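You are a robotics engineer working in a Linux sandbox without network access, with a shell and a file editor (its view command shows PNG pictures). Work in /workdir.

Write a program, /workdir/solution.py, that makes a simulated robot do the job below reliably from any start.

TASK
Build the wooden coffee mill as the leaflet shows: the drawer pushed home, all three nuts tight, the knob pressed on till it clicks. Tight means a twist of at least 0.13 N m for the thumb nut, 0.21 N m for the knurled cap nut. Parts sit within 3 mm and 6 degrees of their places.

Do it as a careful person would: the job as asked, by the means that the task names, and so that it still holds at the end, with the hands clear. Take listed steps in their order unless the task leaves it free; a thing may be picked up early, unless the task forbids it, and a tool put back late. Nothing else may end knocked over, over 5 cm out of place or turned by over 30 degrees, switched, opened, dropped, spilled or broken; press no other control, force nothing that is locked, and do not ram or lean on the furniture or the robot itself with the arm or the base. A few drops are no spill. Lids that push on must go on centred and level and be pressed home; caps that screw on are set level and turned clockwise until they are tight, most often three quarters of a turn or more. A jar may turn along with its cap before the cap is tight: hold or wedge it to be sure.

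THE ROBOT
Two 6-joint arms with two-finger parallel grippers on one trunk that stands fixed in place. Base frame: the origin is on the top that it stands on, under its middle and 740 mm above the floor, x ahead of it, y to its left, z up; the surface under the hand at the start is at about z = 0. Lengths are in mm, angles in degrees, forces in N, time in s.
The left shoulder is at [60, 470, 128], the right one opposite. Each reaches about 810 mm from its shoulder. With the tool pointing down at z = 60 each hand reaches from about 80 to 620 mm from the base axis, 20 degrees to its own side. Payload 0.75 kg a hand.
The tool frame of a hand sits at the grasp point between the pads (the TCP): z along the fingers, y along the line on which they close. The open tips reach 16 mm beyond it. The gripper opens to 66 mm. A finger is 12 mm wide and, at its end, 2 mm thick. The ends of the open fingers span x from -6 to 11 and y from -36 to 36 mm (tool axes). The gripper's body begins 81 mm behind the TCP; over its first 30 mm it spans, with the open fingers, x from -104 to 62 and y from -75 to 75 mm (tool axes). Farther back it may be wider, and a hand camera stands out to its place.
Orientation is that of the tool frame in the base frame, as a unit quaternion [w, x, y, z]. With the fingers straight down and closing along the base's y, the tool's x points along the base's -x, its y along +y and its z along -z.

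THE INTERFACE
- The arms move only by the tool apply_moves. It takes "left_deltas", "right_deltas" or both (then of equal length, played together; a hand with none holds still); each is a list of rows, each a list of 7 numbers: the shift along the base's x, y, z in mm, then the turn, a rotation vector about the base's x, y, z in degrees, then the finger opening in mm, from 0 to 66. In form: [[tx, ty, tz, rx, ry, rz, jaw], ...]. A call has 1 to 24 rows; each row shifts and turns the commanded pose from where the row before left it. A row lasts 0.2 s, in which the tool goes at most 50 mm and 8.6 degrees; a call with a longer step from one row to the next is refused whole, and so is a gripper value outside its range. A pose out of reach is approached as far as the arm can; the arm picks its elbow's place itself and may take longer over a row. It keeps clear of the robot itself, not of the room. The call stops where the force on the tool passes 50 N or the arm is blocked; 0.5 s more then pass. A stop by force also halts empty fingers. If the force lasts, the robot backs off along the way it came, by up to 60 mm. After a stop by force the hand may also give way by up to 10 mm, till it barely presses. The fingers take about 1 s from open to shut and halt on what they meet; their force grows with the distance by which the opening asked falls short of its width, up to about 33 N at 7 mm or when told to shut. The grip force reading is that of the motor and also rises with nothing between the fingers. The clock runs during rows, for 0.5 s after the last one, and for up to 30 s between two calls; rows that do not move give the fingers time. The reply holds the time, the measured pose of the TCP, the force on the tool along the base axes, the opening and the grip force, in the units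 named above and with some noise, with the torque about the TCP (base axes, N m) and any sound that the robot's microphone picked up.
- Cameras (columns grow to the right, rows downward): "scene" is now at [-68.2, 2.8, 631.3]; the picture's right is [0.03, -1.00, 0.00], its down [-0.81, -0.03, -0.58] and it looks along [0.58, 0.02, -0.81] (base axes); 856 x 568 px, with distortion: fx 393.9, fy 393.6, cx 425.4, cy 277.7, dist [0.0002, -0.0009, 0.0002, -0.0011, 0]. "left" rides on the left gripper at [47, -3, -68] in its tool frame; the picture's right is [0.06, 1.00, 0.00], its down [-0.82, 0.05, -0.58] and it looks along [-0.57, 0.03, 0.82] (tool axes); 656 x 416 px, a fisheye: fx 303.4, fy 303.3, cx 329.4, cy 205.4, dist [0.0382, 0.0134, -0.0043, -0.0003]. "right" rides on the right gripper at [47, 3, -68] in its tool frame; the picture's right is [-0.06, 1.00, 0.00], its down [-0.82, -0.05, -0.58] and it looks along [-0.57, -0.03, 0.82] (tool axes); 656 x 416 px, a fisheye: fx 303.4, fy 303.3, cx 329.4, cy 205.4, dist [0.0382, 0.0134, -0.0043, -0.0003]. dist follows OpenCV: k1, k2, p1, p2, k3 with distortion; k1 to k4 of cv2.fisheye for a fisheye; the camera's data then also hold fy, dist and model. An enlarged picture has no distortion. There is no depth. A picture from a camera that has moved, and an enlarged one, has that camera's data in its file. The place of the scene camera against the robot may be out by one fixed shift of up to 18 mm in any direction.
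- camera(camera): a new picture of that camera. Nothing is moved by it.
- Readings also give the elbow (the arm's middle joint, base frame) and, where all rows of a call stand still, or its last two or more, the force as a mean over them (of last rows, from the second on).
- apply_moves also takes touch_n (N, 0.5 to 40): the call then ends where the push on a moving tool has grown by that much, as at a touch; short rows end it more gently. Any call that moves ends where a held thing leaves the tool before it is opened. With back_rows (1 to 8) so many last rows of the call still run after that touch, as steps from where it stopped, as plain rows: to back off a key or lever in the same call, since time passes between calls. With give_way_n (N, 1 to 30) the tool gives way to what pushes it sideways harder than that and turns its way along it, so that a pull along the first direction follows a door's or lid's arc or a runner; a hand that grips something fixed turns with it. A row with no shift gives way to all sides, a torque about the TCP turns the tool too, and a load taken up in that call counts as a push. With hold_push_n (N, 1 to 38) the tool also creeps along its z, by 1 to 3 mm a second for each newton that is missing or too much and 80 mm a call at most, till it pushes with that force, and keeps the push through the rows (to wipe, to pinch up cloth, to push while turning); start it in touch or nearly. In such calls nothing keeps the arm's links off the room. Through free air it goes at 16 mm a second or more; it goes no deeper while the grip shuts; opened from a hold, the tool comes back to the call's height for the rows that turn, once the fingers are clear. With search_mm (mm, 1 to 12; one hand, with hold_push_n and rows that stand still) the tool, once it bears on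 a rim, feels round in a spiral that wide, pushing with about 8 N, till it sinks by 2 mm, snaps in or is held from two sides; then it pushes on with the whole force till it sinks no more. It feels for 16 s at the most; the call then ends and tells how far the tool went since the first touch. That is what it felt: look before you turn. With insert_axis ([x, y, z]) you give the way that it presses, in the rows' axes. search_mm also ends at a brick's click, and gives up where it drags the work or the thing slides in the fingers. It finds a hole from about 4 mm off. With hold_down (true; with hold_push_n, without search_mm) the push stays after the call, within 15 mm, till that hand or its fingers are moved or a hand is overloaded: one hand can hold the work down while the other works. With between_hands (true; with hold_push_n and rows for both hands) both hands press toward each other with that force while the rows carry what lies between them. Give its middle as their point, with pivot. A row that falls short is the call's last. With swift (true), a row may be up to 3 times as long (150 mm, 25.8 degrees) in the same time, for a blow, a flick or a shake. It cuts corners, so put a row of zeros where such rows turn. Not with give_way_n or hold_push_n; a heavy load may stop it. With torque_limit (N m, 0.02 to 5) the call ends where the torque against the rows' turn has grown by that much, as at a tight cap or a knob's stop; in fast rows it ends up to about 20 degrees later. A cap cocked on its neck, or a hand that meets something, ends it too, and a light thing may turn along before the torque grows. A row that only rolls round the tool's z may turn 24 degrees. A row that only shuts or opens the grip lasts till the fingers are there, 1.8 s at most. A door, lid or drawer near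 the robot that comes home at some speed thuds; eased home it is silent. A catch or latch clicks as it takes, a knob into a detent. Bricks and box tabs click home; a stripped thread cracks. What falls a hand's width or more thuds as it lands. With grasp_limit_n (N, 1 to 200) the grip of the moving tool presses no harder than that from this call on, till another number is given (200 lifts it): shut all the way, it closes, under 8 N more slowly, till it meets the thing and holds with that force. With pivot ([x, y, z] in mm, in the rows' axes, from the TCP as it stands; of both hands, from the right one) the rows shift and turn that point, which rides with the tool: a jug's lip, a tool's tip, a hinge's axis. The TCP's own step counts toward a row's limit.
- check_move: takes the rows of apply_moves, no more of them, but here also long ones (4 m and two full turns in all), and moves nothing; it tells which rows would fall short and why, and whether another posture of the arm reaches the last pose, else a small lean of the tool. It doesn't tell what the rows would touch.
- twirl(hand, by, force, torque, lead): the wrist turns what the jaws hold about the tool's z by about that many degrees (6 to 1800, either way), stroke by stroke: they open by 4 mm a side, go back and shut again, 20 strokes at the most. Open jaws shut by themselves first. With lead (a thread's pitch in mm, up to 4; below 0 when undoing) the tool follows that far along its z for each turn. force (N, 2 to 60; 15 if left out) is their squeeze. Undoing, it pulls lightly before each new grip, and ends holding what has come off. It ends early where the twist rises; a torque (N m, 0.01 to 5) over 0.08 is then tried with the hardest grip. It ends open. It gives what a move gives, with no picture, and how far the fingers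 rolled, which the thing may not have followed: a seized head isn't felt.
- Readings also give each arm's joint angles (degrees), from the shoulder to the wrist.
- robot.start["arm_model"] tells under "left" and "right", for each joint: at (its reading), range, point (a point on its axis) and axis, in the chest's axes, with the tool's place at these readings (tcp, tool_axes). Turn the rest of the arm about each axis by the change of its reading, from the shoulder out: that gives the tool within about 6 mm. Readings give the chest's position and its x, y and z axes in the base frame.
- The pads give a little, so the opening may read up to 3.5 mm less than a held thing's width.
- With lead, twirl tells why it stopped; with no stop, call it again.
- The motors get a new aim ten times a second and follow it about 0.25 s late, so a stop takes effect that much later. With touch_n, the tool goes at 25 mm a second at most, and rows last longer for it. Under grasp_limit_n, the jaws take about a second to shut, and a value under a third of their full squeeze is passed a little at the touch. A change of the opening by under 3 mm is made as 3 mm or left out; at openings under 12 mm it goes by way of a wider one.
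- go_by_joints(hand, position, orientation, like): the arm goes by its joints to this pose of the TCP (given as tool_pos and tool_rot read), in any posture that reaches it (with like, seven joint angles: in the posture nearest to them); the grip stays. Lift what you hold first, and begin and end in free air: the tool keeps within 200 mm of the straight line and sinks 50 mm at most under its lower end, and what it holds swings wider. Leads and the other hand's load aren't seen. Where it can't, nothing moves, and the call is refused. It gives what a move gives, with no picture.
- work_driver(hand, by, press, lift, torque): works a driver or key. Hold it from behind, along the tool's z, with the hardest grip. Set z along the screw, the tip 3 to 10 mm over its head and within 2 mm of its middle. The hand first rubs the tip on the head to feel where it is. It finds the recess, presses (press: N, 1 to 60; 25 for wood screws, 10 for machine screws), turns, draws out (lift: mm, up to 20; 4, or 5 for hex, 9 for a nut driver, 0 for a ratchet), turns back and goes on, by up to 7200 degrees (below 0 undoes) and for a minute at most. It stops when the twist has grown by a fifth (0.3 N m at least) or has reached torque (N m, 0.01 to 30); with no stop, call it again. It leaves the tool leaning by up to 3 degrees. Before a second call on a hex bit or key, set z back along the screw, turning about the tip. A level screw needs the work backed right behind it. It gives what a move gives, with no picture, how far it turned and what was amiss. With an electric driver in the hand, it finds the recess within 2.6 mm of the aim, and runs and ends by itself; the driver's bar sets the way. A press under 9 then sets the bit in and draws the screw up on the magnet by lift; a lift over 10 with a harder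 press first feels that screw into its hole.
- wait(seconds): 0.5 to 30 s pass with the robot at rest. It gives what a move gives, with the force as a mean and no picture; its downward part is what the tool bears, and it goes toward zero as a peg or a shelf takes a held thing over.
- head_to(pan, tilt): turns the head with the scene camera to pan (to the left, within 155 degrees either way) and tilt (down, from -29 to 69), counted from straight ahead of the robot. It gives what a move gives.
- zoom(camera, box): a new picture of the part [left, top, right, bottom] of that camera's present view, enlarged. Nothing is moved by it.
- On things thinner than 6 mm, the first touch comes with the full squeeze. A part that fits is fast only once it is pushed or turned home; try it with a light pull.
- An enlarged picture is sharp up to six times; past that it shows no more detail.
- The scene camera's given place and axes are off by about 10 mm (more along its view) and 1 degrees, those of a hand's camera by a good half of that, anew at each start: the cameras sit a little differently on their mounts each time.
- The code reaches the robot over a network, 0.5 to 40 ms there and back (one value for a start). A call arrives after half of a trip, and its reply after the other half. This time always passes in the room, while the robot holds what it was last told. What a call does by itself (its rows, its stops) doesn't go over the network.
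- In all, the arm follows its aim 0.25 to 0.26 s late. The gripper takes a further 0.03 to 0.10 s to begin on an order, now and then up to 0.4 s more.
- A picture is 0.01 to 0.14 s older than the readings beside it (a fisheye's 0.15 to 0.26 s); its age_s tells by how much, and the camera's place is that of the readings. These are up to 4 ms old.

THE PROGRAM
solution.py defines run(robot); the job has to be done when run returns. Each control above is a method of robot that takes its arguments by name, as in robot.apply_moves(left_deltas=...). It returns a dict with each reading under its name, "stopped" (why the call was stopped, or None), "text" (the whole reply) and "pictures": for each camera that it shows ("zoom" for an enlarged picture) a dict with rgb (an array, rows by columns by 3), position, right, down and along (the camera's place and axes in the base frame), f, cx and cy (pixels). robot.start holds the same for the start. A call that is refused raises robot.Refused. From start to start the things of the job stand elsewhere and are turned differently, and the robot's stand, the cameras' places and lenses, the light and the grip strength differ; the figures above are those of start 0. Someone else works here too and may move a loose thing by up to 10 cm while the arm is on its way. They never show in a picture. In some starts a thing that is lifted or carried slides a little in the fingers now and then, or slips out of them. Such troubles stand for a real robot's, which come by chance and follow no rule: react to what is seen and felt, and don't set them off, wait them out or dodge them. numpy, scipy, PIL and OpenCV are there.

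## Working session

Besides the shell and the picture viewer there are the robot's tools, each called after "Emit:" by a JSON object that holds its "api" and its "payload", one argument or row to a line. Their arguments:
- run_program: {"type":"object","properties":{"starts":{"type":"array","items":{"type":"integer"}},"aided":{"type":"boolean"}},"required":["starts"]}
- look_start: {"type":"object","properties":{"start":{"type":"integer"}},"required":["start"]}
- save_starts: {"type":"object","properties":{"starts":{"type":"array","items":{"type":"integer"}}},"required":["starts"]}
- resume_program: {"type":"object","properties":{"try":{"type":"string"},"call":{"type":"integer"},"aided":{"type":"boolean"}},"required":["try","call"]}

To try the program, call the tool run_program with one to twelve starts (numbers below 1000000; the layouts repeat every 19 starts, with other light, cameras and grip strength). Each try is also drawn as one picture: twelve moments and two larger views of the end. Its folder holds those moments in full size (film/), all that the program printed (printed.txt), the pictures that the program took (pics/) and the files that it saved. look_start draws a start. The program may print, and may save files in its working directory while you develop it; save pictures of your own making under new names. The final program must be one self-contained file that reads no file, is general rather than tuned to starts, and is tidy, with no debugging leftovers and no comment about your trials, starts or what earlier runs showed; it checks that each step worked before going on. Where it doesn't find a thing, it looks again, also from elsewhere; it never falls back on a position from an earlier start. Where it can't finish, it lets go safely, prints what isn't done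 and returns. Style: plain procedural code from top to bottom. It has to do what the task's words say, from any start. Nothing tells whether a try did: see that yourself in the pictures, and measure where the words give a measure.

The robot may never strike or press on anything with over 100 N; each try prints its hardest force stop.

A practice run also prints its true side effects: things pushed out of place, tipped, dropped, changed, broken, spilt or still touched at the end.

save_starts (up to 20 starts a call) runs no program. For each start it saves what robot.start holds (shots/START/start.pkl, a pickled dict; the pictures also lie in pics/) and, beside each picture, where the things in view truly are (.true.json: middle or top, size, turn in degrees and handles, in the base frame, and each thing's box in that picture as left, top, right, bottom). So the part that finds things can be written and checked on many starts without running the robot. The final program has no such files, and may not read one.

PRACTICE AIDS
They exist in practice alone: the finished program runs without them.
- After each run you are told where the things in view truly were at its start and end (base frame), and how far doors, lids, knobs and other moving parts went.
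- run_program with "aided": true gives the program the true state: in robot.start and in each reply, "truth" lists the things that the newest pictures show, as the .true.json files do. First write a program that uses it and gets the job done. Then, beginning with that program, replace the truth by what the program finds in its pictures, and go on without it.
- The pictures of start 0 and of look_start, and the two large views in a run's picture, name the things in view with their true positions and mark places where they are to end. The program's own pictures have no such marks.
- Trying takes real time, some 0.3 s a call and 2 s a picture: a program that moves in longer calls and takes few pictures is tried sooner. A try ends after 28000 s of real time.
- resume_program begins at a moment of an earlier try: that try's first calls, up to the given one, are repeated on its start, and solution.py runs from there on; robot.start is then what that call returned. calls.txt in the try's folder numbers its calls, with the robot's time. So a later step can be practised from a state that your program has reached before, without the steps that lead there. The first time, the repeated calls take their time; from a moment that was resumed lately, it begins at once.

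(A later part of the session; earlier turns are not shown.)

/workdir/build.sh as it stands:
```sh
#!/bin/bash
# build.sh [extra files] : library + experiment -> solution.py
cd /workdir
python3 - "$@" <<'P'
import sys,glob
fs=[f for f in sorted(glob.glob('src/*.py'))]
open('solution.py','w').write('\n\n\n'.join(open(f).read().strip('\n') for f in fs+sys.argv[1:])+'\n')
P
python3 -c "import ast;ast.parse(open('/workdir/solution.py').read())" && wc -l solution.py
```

```bash
cd /workdir && cp -r src src_v17 && ls runs | tail -50 | tr '\n' ' ' && ./build.sh exp/debug.py exp/full.py && python3 chk.py; cat exp/full.py; cat final.sh; cat src/l_place.py
```

```text
039_start61 039_start64 039_start65 040_start14 040_start39 040_start53 040_start62 040_start63 040_start66 040_start67 040_start68 040_start69 040_start70 040_start71 040_start72 041_start63 041_start66 041_start70 041_start71 041_start73 041_start74 041_start75 041_start76 041_start77 041_start78 041_start79 041_start80 042_start0 042_start1 042_start13 042_start17 042_start2 042_start4 043_start0 043_start1 043_start13 043_start17 043_start2 043_start4 044_start70 045_start0 045_start1 045_start13 045_start2 045_start4 046_start0 046_start1 046_start13 046_start2 046_start4 2774 solution.py
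unused ['finger_solids', 'finger_screen', 'Image', 'begin', 'restore', 'again']
_run=run
def run(robot):
  try: _run(robot)
  except Exception:
    import traceback; print(traceback.format_exc()[-700:])
  finally: checkpoint(); dump()
_survey=survey
def survey():
    _survey()
    if 'mill case' not in DBG['truth']: return
    TR=from_truth(DBG['truths']); K=TR['case']['at']@inv(place_of('case')); out=[]
    for n,t in things.items():
        if 'at' not in t: out.append(n+' MISSING'); continue
        mid=all_dots(shape_of(n)).mean(0); e=min([size(carry(v['at'],mid)-carry(t['at'],mid)) for v in TR.values() if v['kind']==t['kind']] or [-1])
        if e>6: out.append(f'{n} {e:.0f}')
    print('survey off:',out,'case',gap(TR['case']['at'],place_of('case'))[[0,1,5]],round(time.time()-DBG['t0']),'s')
_ask2=ask
def ask(control,**k):
    r=_ask2(control,**k); tr=r.get('truth')
    c=isinstance(tr,list) and next((t for t in tr if t['name']=='mill case'),None)
    if c:
        for t in tr:
            p=carry(inv(flat(*c['centre'],c['yaw'])),np.array(t['centre'])); n=TRUE[t['name']]
            DBG.setdefault('rel',{})[n+('+-'[int(p[0]<0)] if n=='thumb nut' else '')]=(p,wrap(t['yaw']-c['yaw']),t['tilt'],DBG['n'])
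    return r
_dump=dump
def dump():
    want={'shaft':(0,0,58),'ring':(0,0,19.5),'hopper':(0,0,27),'bridge':(0,0,63),'collar':(0,0,74.3),'wheel':(0,0,85),'crank':(20,34.5,103),'thumb nut+':(50,0,74),'thumb nut-':(-50,0,74),'cap nut':(0,0,113.4),'knob':(40,69.3,118.6),'drawer':(0,-24,-46)}
    R=DBG.get('rel',{}); out=[]
    for n,w in want.items():
        if n in R:
            p,yaw,tilt,k=R[n]; e=size(p-w); a=wrap(yaw,180) if n in('ring','bridge','drawer') else wrap(yaw-60) if n=='crank' else 0
            if e>1.7 or abs(a)>4.5 or tilt>3 or n=='drawer': out.append(f'{n} {(p-w).round(1)} yaw {a:.1f} tilt {tilt} @{k}')
    if R: print('END',*out)
    _dump()
#!/bin/bash
# builds the clean solution.py: src without the say()/checkpoint() lines
cd /workdir && ./build.sh >/dev/null && python3 - <<'P'
import ast
src=open('solution.py').read(); drop=set()
for n in ast.walk(ast.parse(src)):
    if isinstance(n,ast.Expr) and isinstance(n.value,ast.Call) and getattr(n.value.func,'id','') in('say','checkpoint'):
        drop|=set(range(n.lineno,n.end_lineno+1))
out='\n'.join(l for i,l in enumerate(src.split('\n'),1) if i not in drop); ast.parse(out)
open('solution.py','w').write(out); print(len(out.split('\n')),'lines; longest',max(map(len,out.split('\n'))))
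P
python3 chk.py
# ---------------------------------------------------------------- the whole job

ATTEMPTS = 10  # at each step


def shift_case():
    """Slides the case to a handier place, after moving the parts that are in the way. False if there is none."""
    for goal, blockers in work_places():
        state['work place'] = goal
        for name in blockers:
            if name == 'ring':
                see_lugs()
            cost, *plan = plan_relay(name, lambda at: 0)
            say('aside', name, cost, plan[:1])
            if cost < np.inf:
                relay(name, *plan)
        now = place_of('case')
        step = gap(now, goal)
        if size(step[[0, 1, 5]]) < 2:
            break
        backs = lifts(25) + [nudge(now, share * step) @ inv(goal) for share in np.linspace(0, 1, 9)]
        cost, *plan = best_grip('case', now, goal[None], backs)
        say('slide', goal[:2, 3], yaw_of(goal), 'from', place_of('case')[:2, 3], yaw_of(place_of('case')), cost, plan[:1])
        if cost < np.inf:
            slide_case(*plan)
            say('slid', gap(goal, place_of('case')), 'pitch', 180 - tilt_of(plan[1]))
            return True
    return False


def place_case():
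    for _ in range(5):
        if not shift_case():
            break
    state['work place'] = place_of('case')


def do_step(name):
    begun = 'seat' in things[name]
    if name in ('drawer', 'shaft') and not begun:
        place_case()
    if name == 'drawer':
        if not begun:
            put_drawer()
        push_drawer()
    elif name == 'knob':
        if not begun:
            put_knob()
        if not state['clicked']:
            press_knob()
        turn_crank(CRANK_YAW, 1.8)
    elif name in FASTENED:
        screw_on(name)
    elif not begun:
        slide_on(name)
    check_seat(name)


def put_aside(hand, name):
    """Sets a held part down on a free spot nearby, upright if the grip allows that."""
    at, kind = place_of(name), things[name]['kind']
    spots, costs = free_spots(name)
    costs += np.linalg.norm(spots - at[:3, 3], axis=1) / 300 + beyond(from_shoulders(spots)[HANDS.index(hand)], 450, 600)
    costs += beyond(-from_shoulders(spots).min(0), -260, -180)
    goals = on_spot(kind, [pointing(0 * Z, yaw, pitch) @ things[name]['held'][1]
                           for yaw in ROUND for pitch in range(-60, 61, 2)], spots[costs.argmin()])
    tilts = np.array([tilt_of(T) for T in goals])
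    costs = tilts / 15 + np.abs(tilts[:, None] - RESTS[kind]).min(1) / (0.5 if kind == 'shaft' else 4)
    ways = np.array(lifts(3)) @ tool_for(name, goals)[:, None]
    costs += np.minimum(mill_effort(hand, ways, loose_for(reading(hand, 'finger_gap'))), 500)
    set_down(hand, name, goals[costs.argmin()])


def free_hand(hand):
    """Empties the hand safely, and takes it out of the way."""
    name = held_by(hand)
    if name == 'case':
        let_go(hand, name, at=flat(*place_of(name)[:2, 3], 0, yaw_of(place_of(name))))
    elif name and reading(hand, 'finger_gap') < 5 and not see_in_hand(hand, name, hand_view(hand)):
        note_lost(name)
    elif name:
        if name == 'drawer' and size(gap(drawer_at(drawer_out()), place_of(name))) < 12 and drawer_out() < 100:
            glide(hand, tool_for(name, drawer_at(110, 2)), 5.0)
        rise(hand, 20)
        put_aside(hand, name)
    if reading(hand, 'finger_gap') > 3 and not state['jaw'][hand]:
        set_jaw(hand, loose_for(reading(hand, 'finger_gap') + 2))
    if clearance(hand_solids(opening_of(hand)), tool_now(hand)[None], solids_around() + TABLE)[0] < 20:
        back_off(hand, 50)


def recover(name):
    """After a mishap: frees the hands, and finds out where the mill and the part in question are now."""
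    for hand in HANDS:
        free_hand(hand)
    if 'trying' in state:
        key, tool = state.pop('trying')
        state['tried'].setdefault(key, []).append(tool)
    find_mill()
    if 'crank' in state['done']:
        see_crank()
    part = state.get('handled', name)
    if part == 'case':
        return
    near = things[part]['near'] if missing([part]) else place_of(part)[:3, 3]
    if 'at' in things[part]:
        try:
            for hand in lookouts(near, 220, 1):
                return see_on_table(hand, part, 15)
        except Failed:
            pass
    note_place(part, near=near)
    by_seat = part == name and size((near - seat_of(part)[:3, 3])[:2]) < 120 and near[2] > seat_of(part)[2, 3] - 6
    at = look_at_seat(part) if by_seat else None
    if at is None:
        search([part], near * [1, 1, 0])
    else:
        note_place(part, seat=in_case(at))


def build():
    for name in SEATS:
        attempt = 0
        while name not in state['done']:
            try:
                if attempt:
                    recover(name)
                do_step(name)
                state['done'].append(name)
                state.pop('handled', None)
                checkpoint(name)
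            except (Failed, state['robot'].Refused) as trouble:
                attempt += 4 if isinstance(trouble, Lost) else 1
                if attempt >= ATTEMPTS:
                    raise
                print(f'Trying again, as {trouble}.')
                checkpoint('failed')
        if name in FASTENED[1:]:
            try:
                keep_drawer_home()
            except Failed as trouble:
                print(f'The drawer may have come out, and {trouble}.')


def run(robot):
    things.clear()
    state.clear()
    state.update(robot=robot, reading=robot.start, head=np.eye(4), clicked=False, done=[], tried={})
    learn_arms(robot.start)
    try:
        survey()
        checkpoint('surveyed')
        build()
        print('The mill is built.')
    except Exception as trouble:
        print(f'Stopped: {trouble}. Not done:', ', '.join(name for name in SEATS if name not in state['done']))
    for hand in HANDS:
        try:
            free_hand(hand)
            park(hand)
        except Exception as trouble:
            print(f'The {hand} hand is not clear: {trouble}.')
```

```bash
cd /workdir && rm -rf runs/03[0-8]*/pics runs/040*/pics runs/042*/pics runs/043*/pics; du -sh runs
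```

```text
20G	runs
```

Emit:
{"api": "run_program", "payload": {
  "starts": [81,82,83,84,85,86,87,88,90,92,94,96],
  "aided": true
}}

```text
start 81: the program ran to its end; ended at 1631 s after 949 calls; force stops 0; side effects: none; picture: runs/047_start81/film.png
truly, at the start (base frame, mm): mill case middle [253.0, 22.0, 72.0], turned -92.0 degrees; burr shaft middle [385.0, -27.0, 50.0], turned -30.0 degrees; ring burr middle [180.0, 262.0, 4.0], turned -159.0 degrees; mill hopper middle [310.0, 262.0, 19.0], turned -118.0 degrees; bearing bridge middle [362.0, 335.0, -1.0], turned -12.0 degrees; nylon collar middle [107.0, -90.0, 1.0], turned 6.0 degrees; notched wheel middle [307.0, -210.0, -1.0], turned -23.0 degrees; mill crank middle [132.0, -171.0, 7.0], turned 124.0 degrees; mill drawer middle [210.0, -282.0, 14.0], turned 174.0 degrees; thumb nut middle [149.0, 347.0, 1.0], turned -84.0 degrees; thumb nut middle [349.0, 125.0, 1.0], turned 92.0 degrees; knurled cap nut middle [389.0, -350.0, 4.0], turned -66.0 degrees; crank knob middle [326.0, -313.0, 8.0], turned 160.0 degrees; shaft block middle [401.0, 99.0, 21.0], turned -101.0 degrees; leaflet middle [581.0, -139.0, 127.0], turned -106.0 degrees
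truly, at the end (base frame, mm): mill case middle [185.0, 44.0, 72.0], turned 9.0 degrees; burr shaft middle [185.0, 44.0, 130.0], turned -58.0 degrees; ring burr middle [185.0, 44.0, 92.0], turned -171.0 degrees; mill hopper middle [185.0, 44.0, 99.0], turned -62.0 degrees; bearing bridge middle [185.0, 44.0, 135.0], turned 9.0 degrees; nylon collar middle [185.0, 44.0, 146.0], turned 2.0 degrees; notched wheel middle [185.0, 44.0, 157.0], turned 35.0 degrees; mill crank middle [198.0, 81.0, 175.0], turned 71.0 degrees; mill drawer middle [189.0, 21.0, 26.0], turned 9.0 degrees; thumb nut middle [234.0, 52.0, 146.0], turned 5.0 degrees; thumb nut middle [135.0, 36.0, 146.0], turned -163.0 degrees; knurled cap nut middle [185.0, 44.0, 185.0], turned -38.0 degrees; crank knob middle [212.0, 119.0, 191.0], turned 72.0 degrees; shaft block middle [401.0, 99.0, 21.0], turned -101.0 degrees
[75] survey off: ['leaflet 7'] case [-2.07  1.09 -0.07] 722 s
[654] Trying again, as the crank is not where it was.
[948] The mill is built.
[949] END knob [-1.6  0.6  0.4] yaw 0.0 tilt 0 @949 drawer [0.4 0.7 0. ] yaw 0.0 tilt 0 @949
[949] real time 3756 {'camera': (101, 152), 'zoom': (171, 293), 'go_by_joints': (45, 99), 'apply_moves': (627, 2394), 'head_to': (5, 9)} began 04:24:40

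start 82: the program ran to its end; ended at 1579 s after 951 calls; force stops 0; side effects: none; picture: runs/047_start82/film.png
truly, at the start (base frame, mm): mill case middle [310.0, 79.0, 74.0], turned -99.0 degrees; burr shaft middle [451.0, 13.0, 52.0], turned -21.0 degrees; ring burr middle [465.0, 257.0, 6.0], turned 146.0 degrees; mill hopper middle [439.0, 436.0, 21.0], turned -38.0 degrees; bearing bridge middle [209.0, 417.0, 1.0], turned -120.0 degrees; nylon collar middle [142.0, 247.0, 3.0], turned 34.0 degrees; notched wheel middle [409.0, -205.0, 1.0], turned -142.0 degrees; mill crank middle [118.0, -15.0, 9.0], turned 60.0 degrees; mill drawer middle [178.0, -325.0, 16.0], turned -65.0 degrees; thumb nut middle [226.0, 178.0, 3.0], turned 0.0 degrees; thumb nut middle [273.0, 261.0, 3.0], turned 9.0 degrees; knurled cap nut middle [394.0, -39.0, 6.0], turned 120.0 degrees; crank knob middle [319.0, -74.0, 10.0], turned 148.0 degrees; shaft block middle [401.0, 189.0, 4.0], turned -104.0 degrees; leaflet middle [607.0, 56.0, 129.0], turned -103.0 degrees
truly, at the end (base frame, mm): mill case middle [301.0, 101.0, 74.0], turned -35.0 degrees; burr shaft middle [300.0, 100.0, 132.0], turned -45.0 degrees; ring burr middle [301.0, 100.0, 94.0], turned 149.0 degrees; mill hopper middle [301.0, 100.0, 101.0], turned 12.0 degrees; bearing bridge middle [300.0, 101.0, 137.0], turned 145.0 degrees; nylon collar middle [300.0, 101.0, 148.0], turned 41.0 degrees; notched wheel middle [300.0, 101.0, 159.0], turned -69.0 degrees; mill crank middle [337.0, 117.0, 178.0], turned 24.0 degrees; mill drawer middle [287.0, 81.0, 28.0], turned -35.0 degrees; thumb nut middle [342.0, 72.0, 148.0], turned -67.0 degrees; thumb nut middle [260.0, 130.0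, 148.0], turned 107.0 degrees; knurled cap nut middle [300.0, 100.0, 187.0], turned -77.0 degrees; crank knob middle [374.0, 133.0, 193.0], turned 30.0 degrees; shaft block middle [401.0, 189.0, 4.0], turned -104.0 degrees
[86] survey off: ['case 7', 'leaflet 14', 'drawer 9', 'hopper 7', 'crank 7', 'wheel 8', 'collar 7', 'thumb nut 1 7', 'thumb nut 2 7', 'knob 8', 'shaft 8', 'block 8', 'cap nut 7'] case [-6.93 -2.16 -0.59] 768 s
[132] Trying again, as the fingers do not get round the drawer.
[950] The mill is built.
[951] END knob [ 1.4 -1.2  0.4] yaw 0.0 tilt 0 @951 drawer [ 0.  -0.4  0. ] yaw 0.0 tilt 0 @951
[951] real time 3690 {'camera': (97, 147), 'zoom': (177, 322), 'apply_moves': (621, 2318), 'go_by_joints': (52, 110), 'head_to': (4, 9)} began 04:22:47

start 83: the program ran to its end; ended at 1556 s after 916 calls; force stops 0; side effects: none; picture: runs/047_start83/film.png
truly, at the start (base frame, mm): mill case middle [350.0, -44.0, 71.0], turned -98.0 degrees; burr shaft middle [391.0, 167.0, 49.0], turned -159.0 degrees; ring burr middle [432.0, 455.0, 3.0], turned 6.0 degrees; mill hopper middle [427.0, 353.0, 18.0], turned 29.0 degrees; bearing bridge middle [94.0, 228.0, -2.0], turned 80.0 degrees; nylon collar middle [242.0, 44.0, 0.0], turned -44.0 degrees; notched wheel middle [162.0, 77.0, -2.0], turned 102.0 degrees; mill crank middle [341.0, -186.0, 6.0], turned 12.0 degrees; mill drawer middle [158.0, -294.0, 13.0], turned 102.0 degrees; thumb nut middle [488.0, 238.0, 0.0], turned 30.0 degrees; thumb nut middle [610.0, 177.0, 0.0], turned -162.0 degrees; knurled cap nut middle [130.0, -22.0, 3.0], turned 128.0 degrees; crank knob middle [291.0, 166.0, 7.0], turned 106.0 degrees; leaflet middle [637.0, -112.0, 126.0], turned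 -104.0 degrees; shaft block middle [459.0, 145.0, 1.0], turned -94.0 degrees
truly, at the end (base frame, mm): mill case middle [260.0, -60.0, 71.0], turned -71.0 degrees; burr shaft middle [260.0, -60.0, 130.0], turned 160.0 degrees; ring burr middle [260.0, -59.0, 91.0], turned -71.0 degrees; mill hopper middle [260.0, -60.0, 98.0], turned 146.0 degrees; bearing bridge middle [259.0, -60.0, 134.0], turned 108.0 degrees; nylon collar middle [260.0, -60.0, 146.0], turned -102.0 degrees; notched wheel middle [260.0, -60.0, 157.0], turned 144.0 degrees; mill crank middle [299.0, -68.0, 175.0], turned -11.0 degrees; mill drawer middle [237.0, -67.0, 25.0], turned -71.0 degrees; thumb nut middle [243.0, -12.0, 146.0], turned 105.0 degrees; thumb nut middle [276.0, -107.0, 146.0], turned -179.0 degrees; knurled cap nut middle [260.0, -60.0, 185.0], turned 47.0 degrees; crank knob middle [339.0, -75.0, 190.0], turned -129.0 degrees; shaft block middle [459.0, 145.0, 1.0], turned -94.0 degrees
[70] survey off: ['leaflet 9'] case [-4.39  0.57 -0.57] 691 s
[915] The mill is built.
[916] END drawer [-0.9 -0.   0. ] yaw 0.0 tilt 0 @916
[916] real time 3675 {'head_to': (4, 8), 'go_by_joints': (41, 90), 'zoom': (167, 291), 'camera': (94, 144), 'apply_moves': (610, 2393)} began 04:25:05

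start 84: the program ran to its end; ended at 1936 s after 1028 calls; force stops 0; side effects: none; picture: runs/047_start84/film.png
truly, at the start (base frame, mm): mill case middle [10.0, 131.0, 75.0], turned 93.0 degrees; burr shaft middle [-101.0, 74.0, 53.0], turned -11.0 degrees; ring burr middle [-127.0, 152.0, 7.0], turned -3.0 degrees; mill hopper middle [146.0, -295.0, 22.0], turned -1.0 degrees; bearing bridge middle [36.0, -80.0, 2.0], turned -5.0 degrees; nylon collar middle [226.0, 407.0, 4.0], turned 117.0 degrees; notched wheel middle [104.0, 28.0, 2.0], turned -3.0 degrees; mill crank middle [-63.0, 314.0, 10.0], turned 165.0 degrees; mill drawer middle [179.0, 284.0, 17.0], turned 71.0 degrees; thumb nut middle [229.0, 45.0, 4.0], turned 56.0 degrees; thumb nut middle [185.0, -141.0, 4.0], turned 76.0 degrees; knurled cap nut middle [-168.0, 245.0, 7.0], turned 144.0 degrees; crank knob middle [124.0, 181.0, 11.0], turned 35.0 degrees
truly, at the end (base frame, mm): mill case middle [91.0, 159.0, 75.0], turned 81.0 degrees; burr shaft middle [91.0, 159.0, 133.0], turned 74.0 degrees; ring burr middle [91.0, 159.0, 95.0], turned -99.0 degrees; mill hopper middle [91.0, 159.0, 102.0], turned -116.0 degrees; bearing bridge middle [91.0, 160.0, 138.0], turned -99.0 degrees; nylon collar middle [91.0, 160.0, 150.0], turned 52.0 degrees; notched wheel middle [91.0, 160.0, 161.0], turned -67.0 degrees; mill crank middle [60.0, 184.0, 179.0], turned 141.0 degrees; mill drawer middle [115.0, 155.0, 29.0], turned 81.0 degrees; thumb nut middle [83.0, 110.0, 150.0], turned 163.0 degrees; thumb nut middle [99.0, 209.0, 150.0], turned -178.0 degrees; knurled cap nut middle [91.0, 159.0, 189.0], turned -46.0 degrees; crank knob middle [29.0, 210.0,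 194.0], turned -148.0 degrees
[162] survey off: ['leaflet 25', 'hopper 6'] case [-1.33 -0.25  0.84] 1528 s
[275] Trying again, as the left arm finds no way.
[1026] The mill is built.
[1028] END drawer [-0.2 -0.3  0. ] yaw 0.0 tilt 0 @1028
[1028] real time 4284 {'go_by_joints': (47, 101), 'apply_moves': (639, 2417), 'zoom': (220, 498), 'head_to': (10, 31), 'camera': (112, 162)} began 04:24:30

start 85: the program ran to its end; ended at 1056 s after 621 calls; force stops 0; side effects: none; picture: runs/047_start85/film.png
truly, at the start (base frame, mm): mill case middle [392.0, 51.0, 76.0], turned 171.0 degrees; burr shaft middle [208.0, 332.0, 53.0], turned -87.0 degrees; ring burr middle [314.0, 450.0, 7.0], turned -11.0 degrees; mill hopper middle [353.0, 314.0, 23.0], turned 166.0 degrees; bearing bridge middle [257.0, 227.0, 3.0], turned 170.0 degrees; nylon collar middle [146.0, 106.0, 4.0], turned 67.0 degrees; notched wheel middle [452.0, -217.0, 2.0], turned 36.0 degrees; mill crank middle [229.0, 81.0, 10.0], turned -35.0 degrees; mill drawer middle [71.0, -265.0, 18.0], turned 170.0 degrees; thumb nut middle [291.0, 518.0, 4.0], turned 13.0 degrees; thumb nut middle [73.0, 132.0, 4.0], turned 102.0 degrees; knurled cap nut middle [292.0, -216.0, 7.0], turned 141.0 degrees; crank knob middle [339.0, -67.0, 12.0], turned -97.0 degrees; shaft block middle [387.0, 188.0, 25.0], turned -89.0 degrees; leaflet middle [607.0, 37.0, 130.0], turned -90.0 degrees
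truly, at the end (base frame, mm): mill case middle [161.0, -27.0, 76.0], turned 84.0 degrees; burr shaft middle [208.0, 332.0, 53.0], turned -87.0 degrees; ring burr middle [314.0, 450.0, 7.0], turned -11.0 degrees; mill hopper middle [353.0, 314.0, 23.0], turned 166.0 degrees; bearing bridge middle [257.0, 227.0, 3.0], turned 170.0 degrees; nylon collar middle [146.0, 106.0, 4.0], turned 67.0 degrees; notched wheel middle [452.0, -217.0, 2.0], turned 36.0 degrees; mill crank middle [94.0, 240.0, 10.0], turned -96.0 degrees; mill drawer middle [193.0, -31.0, 26.0], turned -96.0 degrees; thumb nut middle [291.0, 518.0, 4.0], turned 13.0 degrees; thumb nut middle [73.0, 132.0, 4.0], turned 102.0 degrees; knurled cap nut middle [292.0, -216.0, 7.0], turned 141.0 degrees; crank knob middle [347.0, -153.0, 12.0], turned 170.0 degrees; shaft block middle [387.0, 188.0, 25.0], turned -89.0 degrees
[67] survey off: ['leaflet 10', 'hopper 7', 'thumb nut 1 7', 'ring 6'] case [-2.49  4.23  0.19] 636 s
[172] Trying again, as the drawer slipped from the fingers.
[294] Trying again, as the drawer is not home.
[335] Trying again, as the drawer is not home.
[376] Trying again, as the drawer is not home.
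[416] Trying again, as the drawer is not home.
[457] Trying again, as the drawer is not home.
[497] Trying again, as the drawer is not home.
[538] Trying again, as the drawer is not home.
[580] Trying again, as the drawer is not home.
[620] Stopped: the drawer is not home. Not done: drawer, shaft, ring, hopper, bridge, thumb nut 1, thumb nut 2, collar, wheel, crank, cap nut, knob
[621] END shaft [361.9  -9.2 -81. ] yaw 0.0 tilt 0 @621 ring [ 490.4 -102.3  -88.5] yaw 85.0 tilt 0 @621 hopper [ 359.2 -155.3  -80. ] yaw 0.0 tilt 0 @621 bridge [ 262.6  -68.9 -136. ] yaw 86.0 tilt 0 @621 collar [ 130.7   28.8 -146.3] yaw 0.0 tilt 0 @621 wheel [-158.5 -309.3 -159. ] yaw 0.0 tilt 0 @621 crank [ 238.5   60.  -169. ] yaw 120.0 tilt 0 @621 thumb nut+ [  98.9  104.1 -146. ] yaw 0.0 tilt 0 @621 cap nut [-174.3 -150.  -182.4] yaw 0.0 tilt 0 @621 knob [-145.9 -267.5 -182.6] yaw 0.0 tilt 84 @621 drawer [-0.6 -8.2 -4. ] yaw 0.0 tilt 180 @621
[621] real time 2099 {'go_by_joints': (23, 26), 'head_to': (5, 9), 'zoom': (138, 276), 'apply_moves': (363, 927), 'camera': (92, 132)} began 04:23:36

start 86: the program ran to its end; ended at 1492 s after 905 calls; force stops 0; side effects: none; picture: runs/047_start86/film.png
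truly, at the start (base frame, mm): mill case middle [193.0, -47.0, 76.0], turned 76.0 degrees; burr shaft middle [232.0, 91.0, 54.0], turned 86.0 degrees; ring burr middle [426.0, -20.0, 7.0], turned -87.0 degrees; mill hopper middle [380.0, 266.0, 23.0], turned 154.0 degrees; bearing bridge middle [102.0, 219.0, 3.0], turned 105.0 degrees; nylon collar middle [344.0, -29.0, 4.0], turned -71.0 degrees; notched wheel middle [300.0, 104.0, 2.0], turned 150.0 degrees; mill crank middle [321.0, -252.0, 10.0], turned -165.0 degrees; mill drawer middle [171.0, -256.0, 18.0], turned -106.0 degrees; thumb nut middle [353.0, 23.0, 4.0], turned -173.0 degrees; thumb nut middle [215.0, 183.0, 4.0], turned -17.0 degrees; knurled cap nut middle [510.0, -290.0, 7.0], turned 146.0 degrees; crank knob middle [285.0, -335.0, 12.0], turned -141.0 degrees; shaft block middle [392.0, 105.0, 25.0], turned -88.0 degrees; leaflet middle [583.0, -27.0, 130.0], turned -84.0 degrees
truly, at the end (base frame, mm): mill case middle [156.0, -25.0, 76.0], turned 62.0 degrees; burr shaft middle [156.0, -26.0, 134.0], turned 52.0 degrees; ring burr middle [156.0, -25.0, 95.0], turned -119.0 degrees; mill hopper middle [156.0, -26.0, 103.0], turned -126.0 degrees; bearing bridge middle [157.0, -26.0, 139.0], turned 62.0 degrees; nylon collar middle [156.0, -25.0, 150.0], turned -47.0 degrees; notched wheel middle [156.0, -25.0, 161.0], turned 138.0 degrees; mill crank middle [136.0, 8.0, 179.0], turned 121.0 degrees; mill drawer middle [177.0, -37.0, 30.0], turned 62.0 degrees; thumb nut middle [133.0, -70.0, 150.0], turned -32.0 degrees; thumb nut middle [179.0, 19.0, 150.0], turned 118.0 degrees; knurled cap nut middle [156.0, -26.0, 189.0], turned -59.0 degrees; crank knob middle [115.0, 43.0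, 195.0], turned 44.0 degrees; shaft block middle [392.0, 105.0, 25.0], turned -88.0 degrees
[71] survey off: ['leaflet 7'] case [ 3.9  -1.3  -0.44] 307 s
[231] Trying again, as the hopper is not where it was.
[904] The mill is built.
[905] END drawer [-0.7 -0.2  0. ] yaw 0.0 tilt 0 @905
[905] real time 3486 {'camera': (97, 159), 'zoom': (165, 276), 'apply_moves': (598, 2411), 'go_by_joints': (40, 106), 'head_to': (5, 8)} began 04:22:37

start 87: the program ran to its end; ended at 1659 s after 963 calls; force stops 0; side effects: none; picture: runs/047_start87/film.png
truly, at the start (base frame, mm): mill case middle [219.0, 46.0, 71.0], turned -120.0 degrees; burr shaft middle [262.0, -89.0, 57.0], turned 121.0 degrees; ring burr middle [527.0, 184.0, 2.0], turned 119.0 degrees; mill hopper middle [525.0, 317.0, 18.0], turned 161.0 degrees; bearing bridge middle [373.0, 200.0, -2.0], turned -41.0 degrees; nylon collar middle [226.0, -196.0, -1.0], turned 76.0 degrees; notched wheel middle [265.0, -99.0, -3.0], turned 58.0 degrees; mill crank middle [260.0, -310.0, 5.0], turned 92.0 degrees; mill drawer middle [34.0, -131.0, 13.0], turned -123.0 degrees; thumb nut middle [228.0, 416.0, -1.0], turned -21.0 degrees; thumb nut middle [432.0, 36.0, -1.0], turned -2.0 degrees; knurled cap nut middle [159.0, -109.0, 2.0], turned -169.0 degrees; crank knob middle [122.0, 114.0, 7.0], turned -75.0 degrees; shaft block middle [373.0, 112.0, 20.0], turned -120.0 degrees
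truly, at the end (base frame, mm): mill case middle [181.0, 26.0, 71.0], turned -136.0 degrees; burr shaft middle [182.0, 26.0, 129.0], turned 96.0 degrees; ring burr middle [181.0, 26.0, 90.0], turned 40.0 degrees; mill hopper middle [181.0, 25.0, 98.0], turned 84.0 degrees; bearing bridge middle [182.0, 26.0, 134.0], turned -136.0 degrees; nylon collar middle [181.0, 26.0, 145.0], turned 80.0 degrees; notched wheel middle [182.0, 26.0, 156.0], turned 54.0 degrees; mill crank middle [192.0, -12.0, 174.0], turned -75.0 degrees; mill drawer middle [165.0, 43.0, 25.0], turned -136.0 degrees; thumb nut middle [217.0, 61.0, 145.0], turned 48.0 degrees; thumb nut middle [145.0, -9.0, 145.0], turned 129.0 degrees; knurled cap nut middle [182.0, 26.0, 184.0], turned -55.0 degrees; crank knob middle [202.0, -51.0, 190.0], turned -16.0 degrees; shaft block middle [373.0, 112.0, 20.0], turned -120.0 degrees; leaflet middle [508.0, -117.0, 125.0], turned -121.0 degrees
[113] survey off: ['leaflet 12', 'hopper 7', 'ring 6'] case [-0.09  2.61  0.36] 1011 s
[962] The mill is built.
[963] END knob [-1.6  0.7  0.4] yaw 0.0 tilt 0 @963 drawer [-0.3  0.7  0. ] yaw 0.0 tilt 0 @963
[963] real time 3819 {'go_by_joints': (43, 93), 'apply_moves': (627, 2331), 'head_to': (5, 10), 'zoom': (189, 377), 'camera': (99, 157)} began 04:22:50

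start 88: the program ran to its end; ended at 1697 s after 1067 calls; force stops 0; side effects: none; picture: runs/047_start88/film.png
truly, at the start (base frame, mm): mill case middle [255.0, 41.0, 77.0], turned -100.0 degrees; burr shaft middle [376.0, 171.0, 55.0], turned 175.0 degrees; ring burr middle [93.0, 135.0, 9.0], turned -148.0 degrees; mill hopper middle [270.0, 284.0, 24.0], turned 121.0 degrees; bearing bridge middle [155.0, 230.0, 4.0], turned -94.0 degrees; nylon collar middle [395.0, 102.0, 6.0], turned -12.0 degrees; notched wheel middle [404.0, 5.0, 4.0], turned -167.0 degrees; mill crank middle [254.0, -190.0, 12.0], turned 124.0 degrees; mill drawer middle [281.0, -327.0, 19.0], turned 104.0 degrees; thumb nut middle [7.0, 104.0, 6.0], turned -145.0 degrees; thumb nut middle [135.0, 337.0, 6.0], turned 28.0 degrees; knurled cap nut middle [56.0, 65.0, 9.0], turned -58.0 degrees; crank knob middle [413.0, -171.0, 13.0], turned 92.0 degrees; shaft block middle [314.0, 186.0, 7.0], turned -87.0 degrees; leaflet middle [538.0, 116.0, 132.0], turned -84.0 degrees
truly, at the end (base frame, mm): mill case middle [190.0, 35.0, 77.0], turned -36.0 degrees; burr shaft middle [190.0, 35.0, 135.0], turned 137.0 degrees; ring burr middle [190.0, 35.0, 97.0], turned 143.0 degrees; mill hopper middle [190.0, 34.0, 104.0], turned 177.0 degrees; bearing bridge middle [190.0, 34.0, 140.0], turned -36.0 degrees; nylon collar middle [190.0, 34.0, 152.0], turned -24.0 degrees; notched wheel middle [190.0, 35.0, 163.0], turned 152.0 degrees; mill crank middle [226.0, 52.0, 181.0], turned 26.0 degrees; mill drawer middle [175.0, 16.0, 31.0], turned -36.0 degrees; thumb nut middle [150.0, 64.0, 152.0], turned -149.0 degrees; thumb nut middle [230.0, 5.0, 152.0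], turned 145.0 degrees; knurled cap nut middle [190.0, 35.0, 191.0], turned 15.0 degrees; crank knob middle [262.0, 69.0, 196.0], turned 33.0 degrees; shaft block middle [314.0, 186.0, 7.0], turned -87.0 degrees
[73] survey off: ['leaflet 9'] case [-1.18 -0.37 -0.42] 663 s
[477] Trying again, as the thumb nut 2 is not where it was.
[823] Trying again, as the cap nut does not go on its thread.
[1066] The mill is built.
[1067] END knob [-1.7  0.5  0.4] yaw 0.0 tilt 0 @1067 drawer [-1.  -0.2 -0. ] yaw 0.0 tilt 0 @1067
[1067] real time 3872 {'head_to': (5, 10), 'camera': (113, 178), 'zoom': (192, 333), 'go_by_joints': (50, 111), 'apply_moves': (707, 2482)} began 04:23:48

start 90: the program ran to its end; ended at 1728 s after 1029 calls; force stops 0; side effects: none; picture: runs/047_start90/film.png
truly, at the start (base frame, mm): mill case middle [214.0, 66.0, 72.0], turned -75.0 degrees; burr shaft middle [98.0, -50.0, 49.0], turned 147.0 degrees; ring burr middle [118.0, 252.0, 3.0], turned -175.0 degrees; mill hopper middle [257.0, 430.0, 19.0], turned 29.0 degrees; bearing bridge middle [3.0, 295.0, -1.0], turned -108.0 degrees; nylon collar middle [194.0, -265.0, 0.0], turned -140.0 degrees; notched wheel middle [225.0, -68.0, -2.0], turned 125.0 degrees; mill crank middle [308.0, -78.0, 6.0], turned 123.0 degrees; mill drawer middle [70.0, -158.0, 14.0], turned -102.0 degrees; thumb nut middle [163.0, 184.0, 0.0], turned -161.0 degrees; thumb nut middle [210.0, 268.0, 0.0], turned 146.0 degrees; knurled cap nut middle [344.0, -230.0, 3.0], turned 150.0 degrees; crank knob middle [102.0, 168.0, 8.0], turned 176.0 degrees; shaft block middle [285.0, 201.0, 2.0], turned -79.0 degrees; leaflet middle [522.0, 135.0, 126.0], turned -73.0 degrees
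truly, at the end (base frame, mm): mill case middle [213.0, 46.0, 72.0], turned 1.0 degrees; burr shaft middle [213.0, 46.0, 130.0], turned 109.0 degrees; ring burr middle [213.0, 46.0, 91.0], turned -178.0 degrees; mill hopper middle [213.0, 46.0, 99.0], turned 77.0 degrees; bearing bridge middle [212.0, 46.0, 135.0], turned 1.0 degrees; nylon collar middle [213.0, 46.0, 146.0], turned -96.0 degrees; notched wheel middle [213.0, 46.0, 157.0], turned 49.0 degrees; mill crank middle [233.0, 81.0, 175.0], turned 60.0 degrees; mill drawer middle [213.0, 22.0, 26.0], turned 1.0 degrees; thumb nut middle [263.0, 47.0, 146.0], turned -92.0 degrees; thumb nut middle [163.0, 45.0, 146.0], turned -112.0 degrees; knurled cap nut middle [213.0, 47.0, 185.0], turned 157.0 degrees; crank knob middle [253.0, 116.0, 190.0], turned 51.0 degrees; shaft block middle [285.0, 201.0, 2.0], turned -79.0 degrees; leaflet middle [522.0, 135.0, 126.0], turned -73.0 degrees
[72] survey off: ['leaflet 15', 'drawer 7', 'hopper 7', 'crank 6', 'wheel 7', 'collar 8', 'thumb nut 1 6', 'thumb nut 2 7', 'shaft 7', 'block 8'] case [-5.44 -2.05 -0.59] 712 s
[230] Trying again, as the shaft slipped in the fingers.
[1028] The mill is built.
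[1029] END drawer [-0.4  0.   0. ] yaw 0.0 tilt 0 @1029
[1029] real time 3777 {'head_to': (4, 7), 'zoom': (177, 304), 'camera': (103, 147), 'apply_moves': (695, 2379), 'go_by_joints': (50, 104)} began 04:24:30

start 92: the program ran to its end; ended at 1552 s after 920 calls; force stops 0; side effects: none; picture: runs/047_start92/film.png
truly, at the start (base frame, mm): mill case middle [355.0, 43.0, 69.0], turned 166.0 degrees; burr shaft middle [202.0, 132.0, 47.0], turned 45.0 degrees; ring burr middle [224.0, 380.0, 1.0], turned 76.0 degrees; mill hopper middle [339.0, 373.0, 16.0], turned 13.0 degrees; bearing bridge middle [123.0, 278.0, -4.0], turned 164.0 degrees; nylon collar middle [312.0, -103.0, -2.0], turned -41.0 degrees; notched wheel middle [317.0, -211.0, -4.0], turned 7.0 degrees; mill crank middle [394.0, -115.0, 4.0], turned 86.0 degrees; mill drawer middle [530.0, -255.0, 11.0], turned -4.0 degrees; thumb nut middle [250.0, 170.0, -2.0], turned 70.0 degrees; thumb nut middle [483.0, 349.0, -2.0], turned -139.0 degrees; knurled cap nut middle [247.0, -59.0, 1.0], turned -133.0 degrees; crank knob middle [249.0, -164.0, 5.0], turned -136.0 degrees; shaft block middle [395.0, 181.0, -1.0], turned -85.0 degrees; leaflet middle [608.0, 91.0, 124.0], turned -73.0 degrees
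truly, at the end (base frame, mm): mill case middle [165.0, -32.0, 69.0], turned 96.0 degrees; burr shaft middle [166.0, -32.0, 127.0], turned 29.0 degrees; ring burr middle [166.0, -32.0, 89.0], turned 96.0 degrees; mill hopper middle [166.0, -33.0, 96.0], turned 94.0 degrees; bearing bridge middle [166.0, -33.0, 132.0], turned 96.0 degrees; nylon collar middle [166.0, -33.0, 144.0], turned -10.0 degrees; notched wheel middle [166.0, -33.0, 155.0], turned 72.0 degrees; mill crank middle [129.0, -17.0, 173.0], turned 158.0 degrees; mill drawer middle [189.0, -30.0, 23.0], turned 96.0 degrees; thumb nut middle [171.0, -82.0, 144.0], turned -150.0 degrees; thumb nut middle [160.0, 17.0, 144.0], turned -177.0 degrees; knurled cap nut middle [166.0, -32.0, 183.0], turned 119.0 degrees; crank knob middle [92.0, -2.0, 188.0], turned 173.0 degrees; shaft block middle [395.0, 181.0, -1.0], turned -85.0 degrees
[78] survey off: ['drawer 11', 'crank 7', 'wheel 8', 'knob 9'] case [4.43 1.92 0.47] 725 s
[919] The mill is built.
[920] END wheel [-1.1 -0.9  1. ] yaw 0.0 tilt 0 @920 knob [-2.5  0.2  0.4] yaw 0.0 tilt 0 @920 drawer [-0.5 -0.1  0. ] yaw 0.0 tilt 0 @920
[920] real time 3589 {'apply_moves': (604, 2270), 'go_by_joints': (42, 97), 'camera': (93, 151), 'zoom': (177, 321), 'head_to': (4, 9)} began 04:23:58

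start 94: the program ran to its end; ended at 2016 s after 1115 calls; force stops 0; side effects: none; picture: runs/047_start94/film.png
truly, at the start (base frame, mm): mill case middle [300.0, 10.0, 77.0], turned -99.0 degrees; burr shaft middle [138.0, 285.0, 55.0], turned -136.0 degrees; ring burr middle [169.0, 377.0, 9.0], turned -34.0 degrees; mill hopper middle [281.0, 393.0, 24.0], turned 45.0 degrees; bearing bridge middle [127.0, 70.0, 4.0], turned -105.0 degrees; nylon collar middle [174.0, -123.0, 6.0], turned 81.0 degrees; notched wheel middle [472.0, 60.0, 4.0], turned -127.0 degrees; mill crank middle [456.0, -141.0, 12.0], turned 131.0 degrees; mill drawer middle [212.0, -268.0, 19.0], turned 60.0 degrees; thumb nut middle [470.0, 153.0, 6.0], turned -166.0 degrees; thumb nut middle [354.0, 503.0, 6.0], turned 130.0 degrees; knurled cap nut middle [314.0, -209.0, 9.0], turned -176.0 degrees; crank knob middle [363.0, -302.0, 13.0], turned 160.0 degrees; shaft block middle [410.0, 241.0, 26.0], turned -82.0 degrees; leaflet middle [622.0, 235.0, 132.0], turned -92.0 degrees
truly, at the end (base frame, mm): mill case middle [278.0, 122.0, 77.0], turned -26.0 degrees; burr shaft middle [278.0, 122.0, 136.0], turned -146.0 degrees; ring burr middle [278.0, 122.0, 97.0], turned -27.0 degrees; mill hopper middle [277.0, 122.0, 104.0], turned -168.0 degrees; bearing bridge middle [277.0, 122.0, 140.0], turned -26.0 degrees; nylon collar middle [278.0, 122.0, 152.0], turned 88.0 degrees; notched wheel middle [277.0, 122.0, 163.0], turned 178.0 degrees; mill crank middle [309.0, 145.0, 181.0], turned 36.0 degrees; mill drawer middle [267.0, 100.0, 31.0], turned -25.0 degrees; thumb nut middle [323.0, 100.0, 152.0], turned -39.0 degrees; thumb nut middle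 [233.0, 145.0, 152.0], turned 146.0 degrees; knurled cap nut middle [278.0, 122.0, 191.0], turned 38.0 degrees; crank knob middle [342.0, 169.0, 196.0], turned -7.0 degrees; shaft block middle [410.0, 241.0, 26.0], turned -82.0 degrees; leaflet middle [622.0, 235.0, 132.0], turned -92.0 degrees
[202] survey off: ['case 7', 'drawer 9', 'hopper 8', 'bridge 7', 'crank 8', 'wheel 9', 'collar 6', 'thumb nut 1 8', 'thumb nut 2 8', 'knob 7', 'ring 397', 'shaft 8', 'block 6', 'cap nut 7'] case [ 6.44 -2.77 -0.33] 1536 s
[315] Trying again, as the ring is not where it was.
[486] Trying again, as the bridge is not where it was.
[1114] The mill is built.
[1115] END crank [-2.2 -0.2  1. ] yaw 2.0 tilt 0 @1115 knob [-3.1  1.   0.4] yaw 0.0 tilt 0 @1115 drawer [-0.2 -0.6  0. ] yaw 1.0 tilt 0 @1115
[1115] real time 4316 {'zoom': (292, 609), 'go_by_joints': (41, 85), 'apply_moves': (634, 2267), 'camera': (134, 186), 'head_to': (14, 34)} began 04:23:29

start 96: the program ran to its end; ended at 1686 s after 1002 calls; force stops 0; side effects: none; picture: runs/047_start96/film.png
truly, at the start (base frame, mm): mill case middle [301.0, -37.0, 73.0], turned -100.0 degrees; burr shaft middle [83.0, 108.0, 50.0], turned -167.0 degrees; ring burr middle [338.0, 248.0, 4.0], turned 170.0 degrees; mill hopper middle [478.0, 229.0, 20.0], turned -78.0 degrees; bearing bridge middle [165.0, -2.0, 0.0], turned 139.0 degrees; nylon collar middle [317.0, 94.0, 1.0], turned -74.0 degrees; notched wheel middle [156.0, -95.0, -1.0], turned 166.0 degrees; mill crank middle [259.0, -141.0, 7.0], turned -177.0 degrees; mill drawer middle [349.0, -273.0, 15.0], turned 1.0 degrees; thumb nut middle [574.0, 317.0, 1.0], turned -109.0 degrees; thumb nut middle [140.0, 198.0, 1.0], turned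 -82.0 degrees; knurled cap nut middle [134.0, -271.0, 4.0], turned 64.0 degrees; crank knob middle [212.0, -409.0, 9.0], turned 32.0 degrees; shaft block middle [423.0, 77.0, 3.0], turned -100.0 degrees; leaflet middle [544.0, -204.0, 127.0], turned -95.0 degrees
truly, at the end (base frame, mm): mill case middle [202.0, -25.0, 73.0], turned -57.0 degrees; burr shaft middle [202.0, -25.0, 131.0], turned 174.0 degrees; ring burr middle [202.0, -25.0, 92.0], turned 124.0 degrees; mill hopper middle [202.0, -24.0, 100.0], turned 29.0 degrees; bearing bridge middle [202.0, -24.0, 135.0], turned 123.0 degrees; nylon collar middle [202.0, -25.0, 147.0], turned -156.0 degrees; notched wheel middle [202.0, -25.0, 158.0], turned 156.0 degrees; mill crank middle [241.0, -23.0, 176.0], turned 2.0 degrees; mill drawer middle [183.0, -38.0, 27.0], turned -57.0 degrees; thumb nut middle [175.0, 17.0, 147.0], turned -77.0 degrees; thumb nut middle [230.0, -67.0, 147.0], turned -98.0 degrees; knurled cap nut middle [202.0, -25.0, 186.0], turned -173.0 degrees; crank knob middle [282.0, -21.0, 192.0], turned 2.0 degrees; leaflet middle [544.0, -204.0, 127.0], turned -95.0 degrees
[69] survey off: ['leaflet 8'] case [-0.03  0.08 -0.23] 576 s
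[643] Trying again, as the collar is not where it was.
[1001] The mill is built.
[1002] END drawer [0.6 1.  0. ] yaw 0.0 tilt 0 @1002
[1002] real time 3840 {'camera': (100, 162), 'zoom': (179, 318), 'head_to': (5, 8), 'go_by_joints': (48, 109), 'apply_moves': (670, 2548)} began 04:22:50
```

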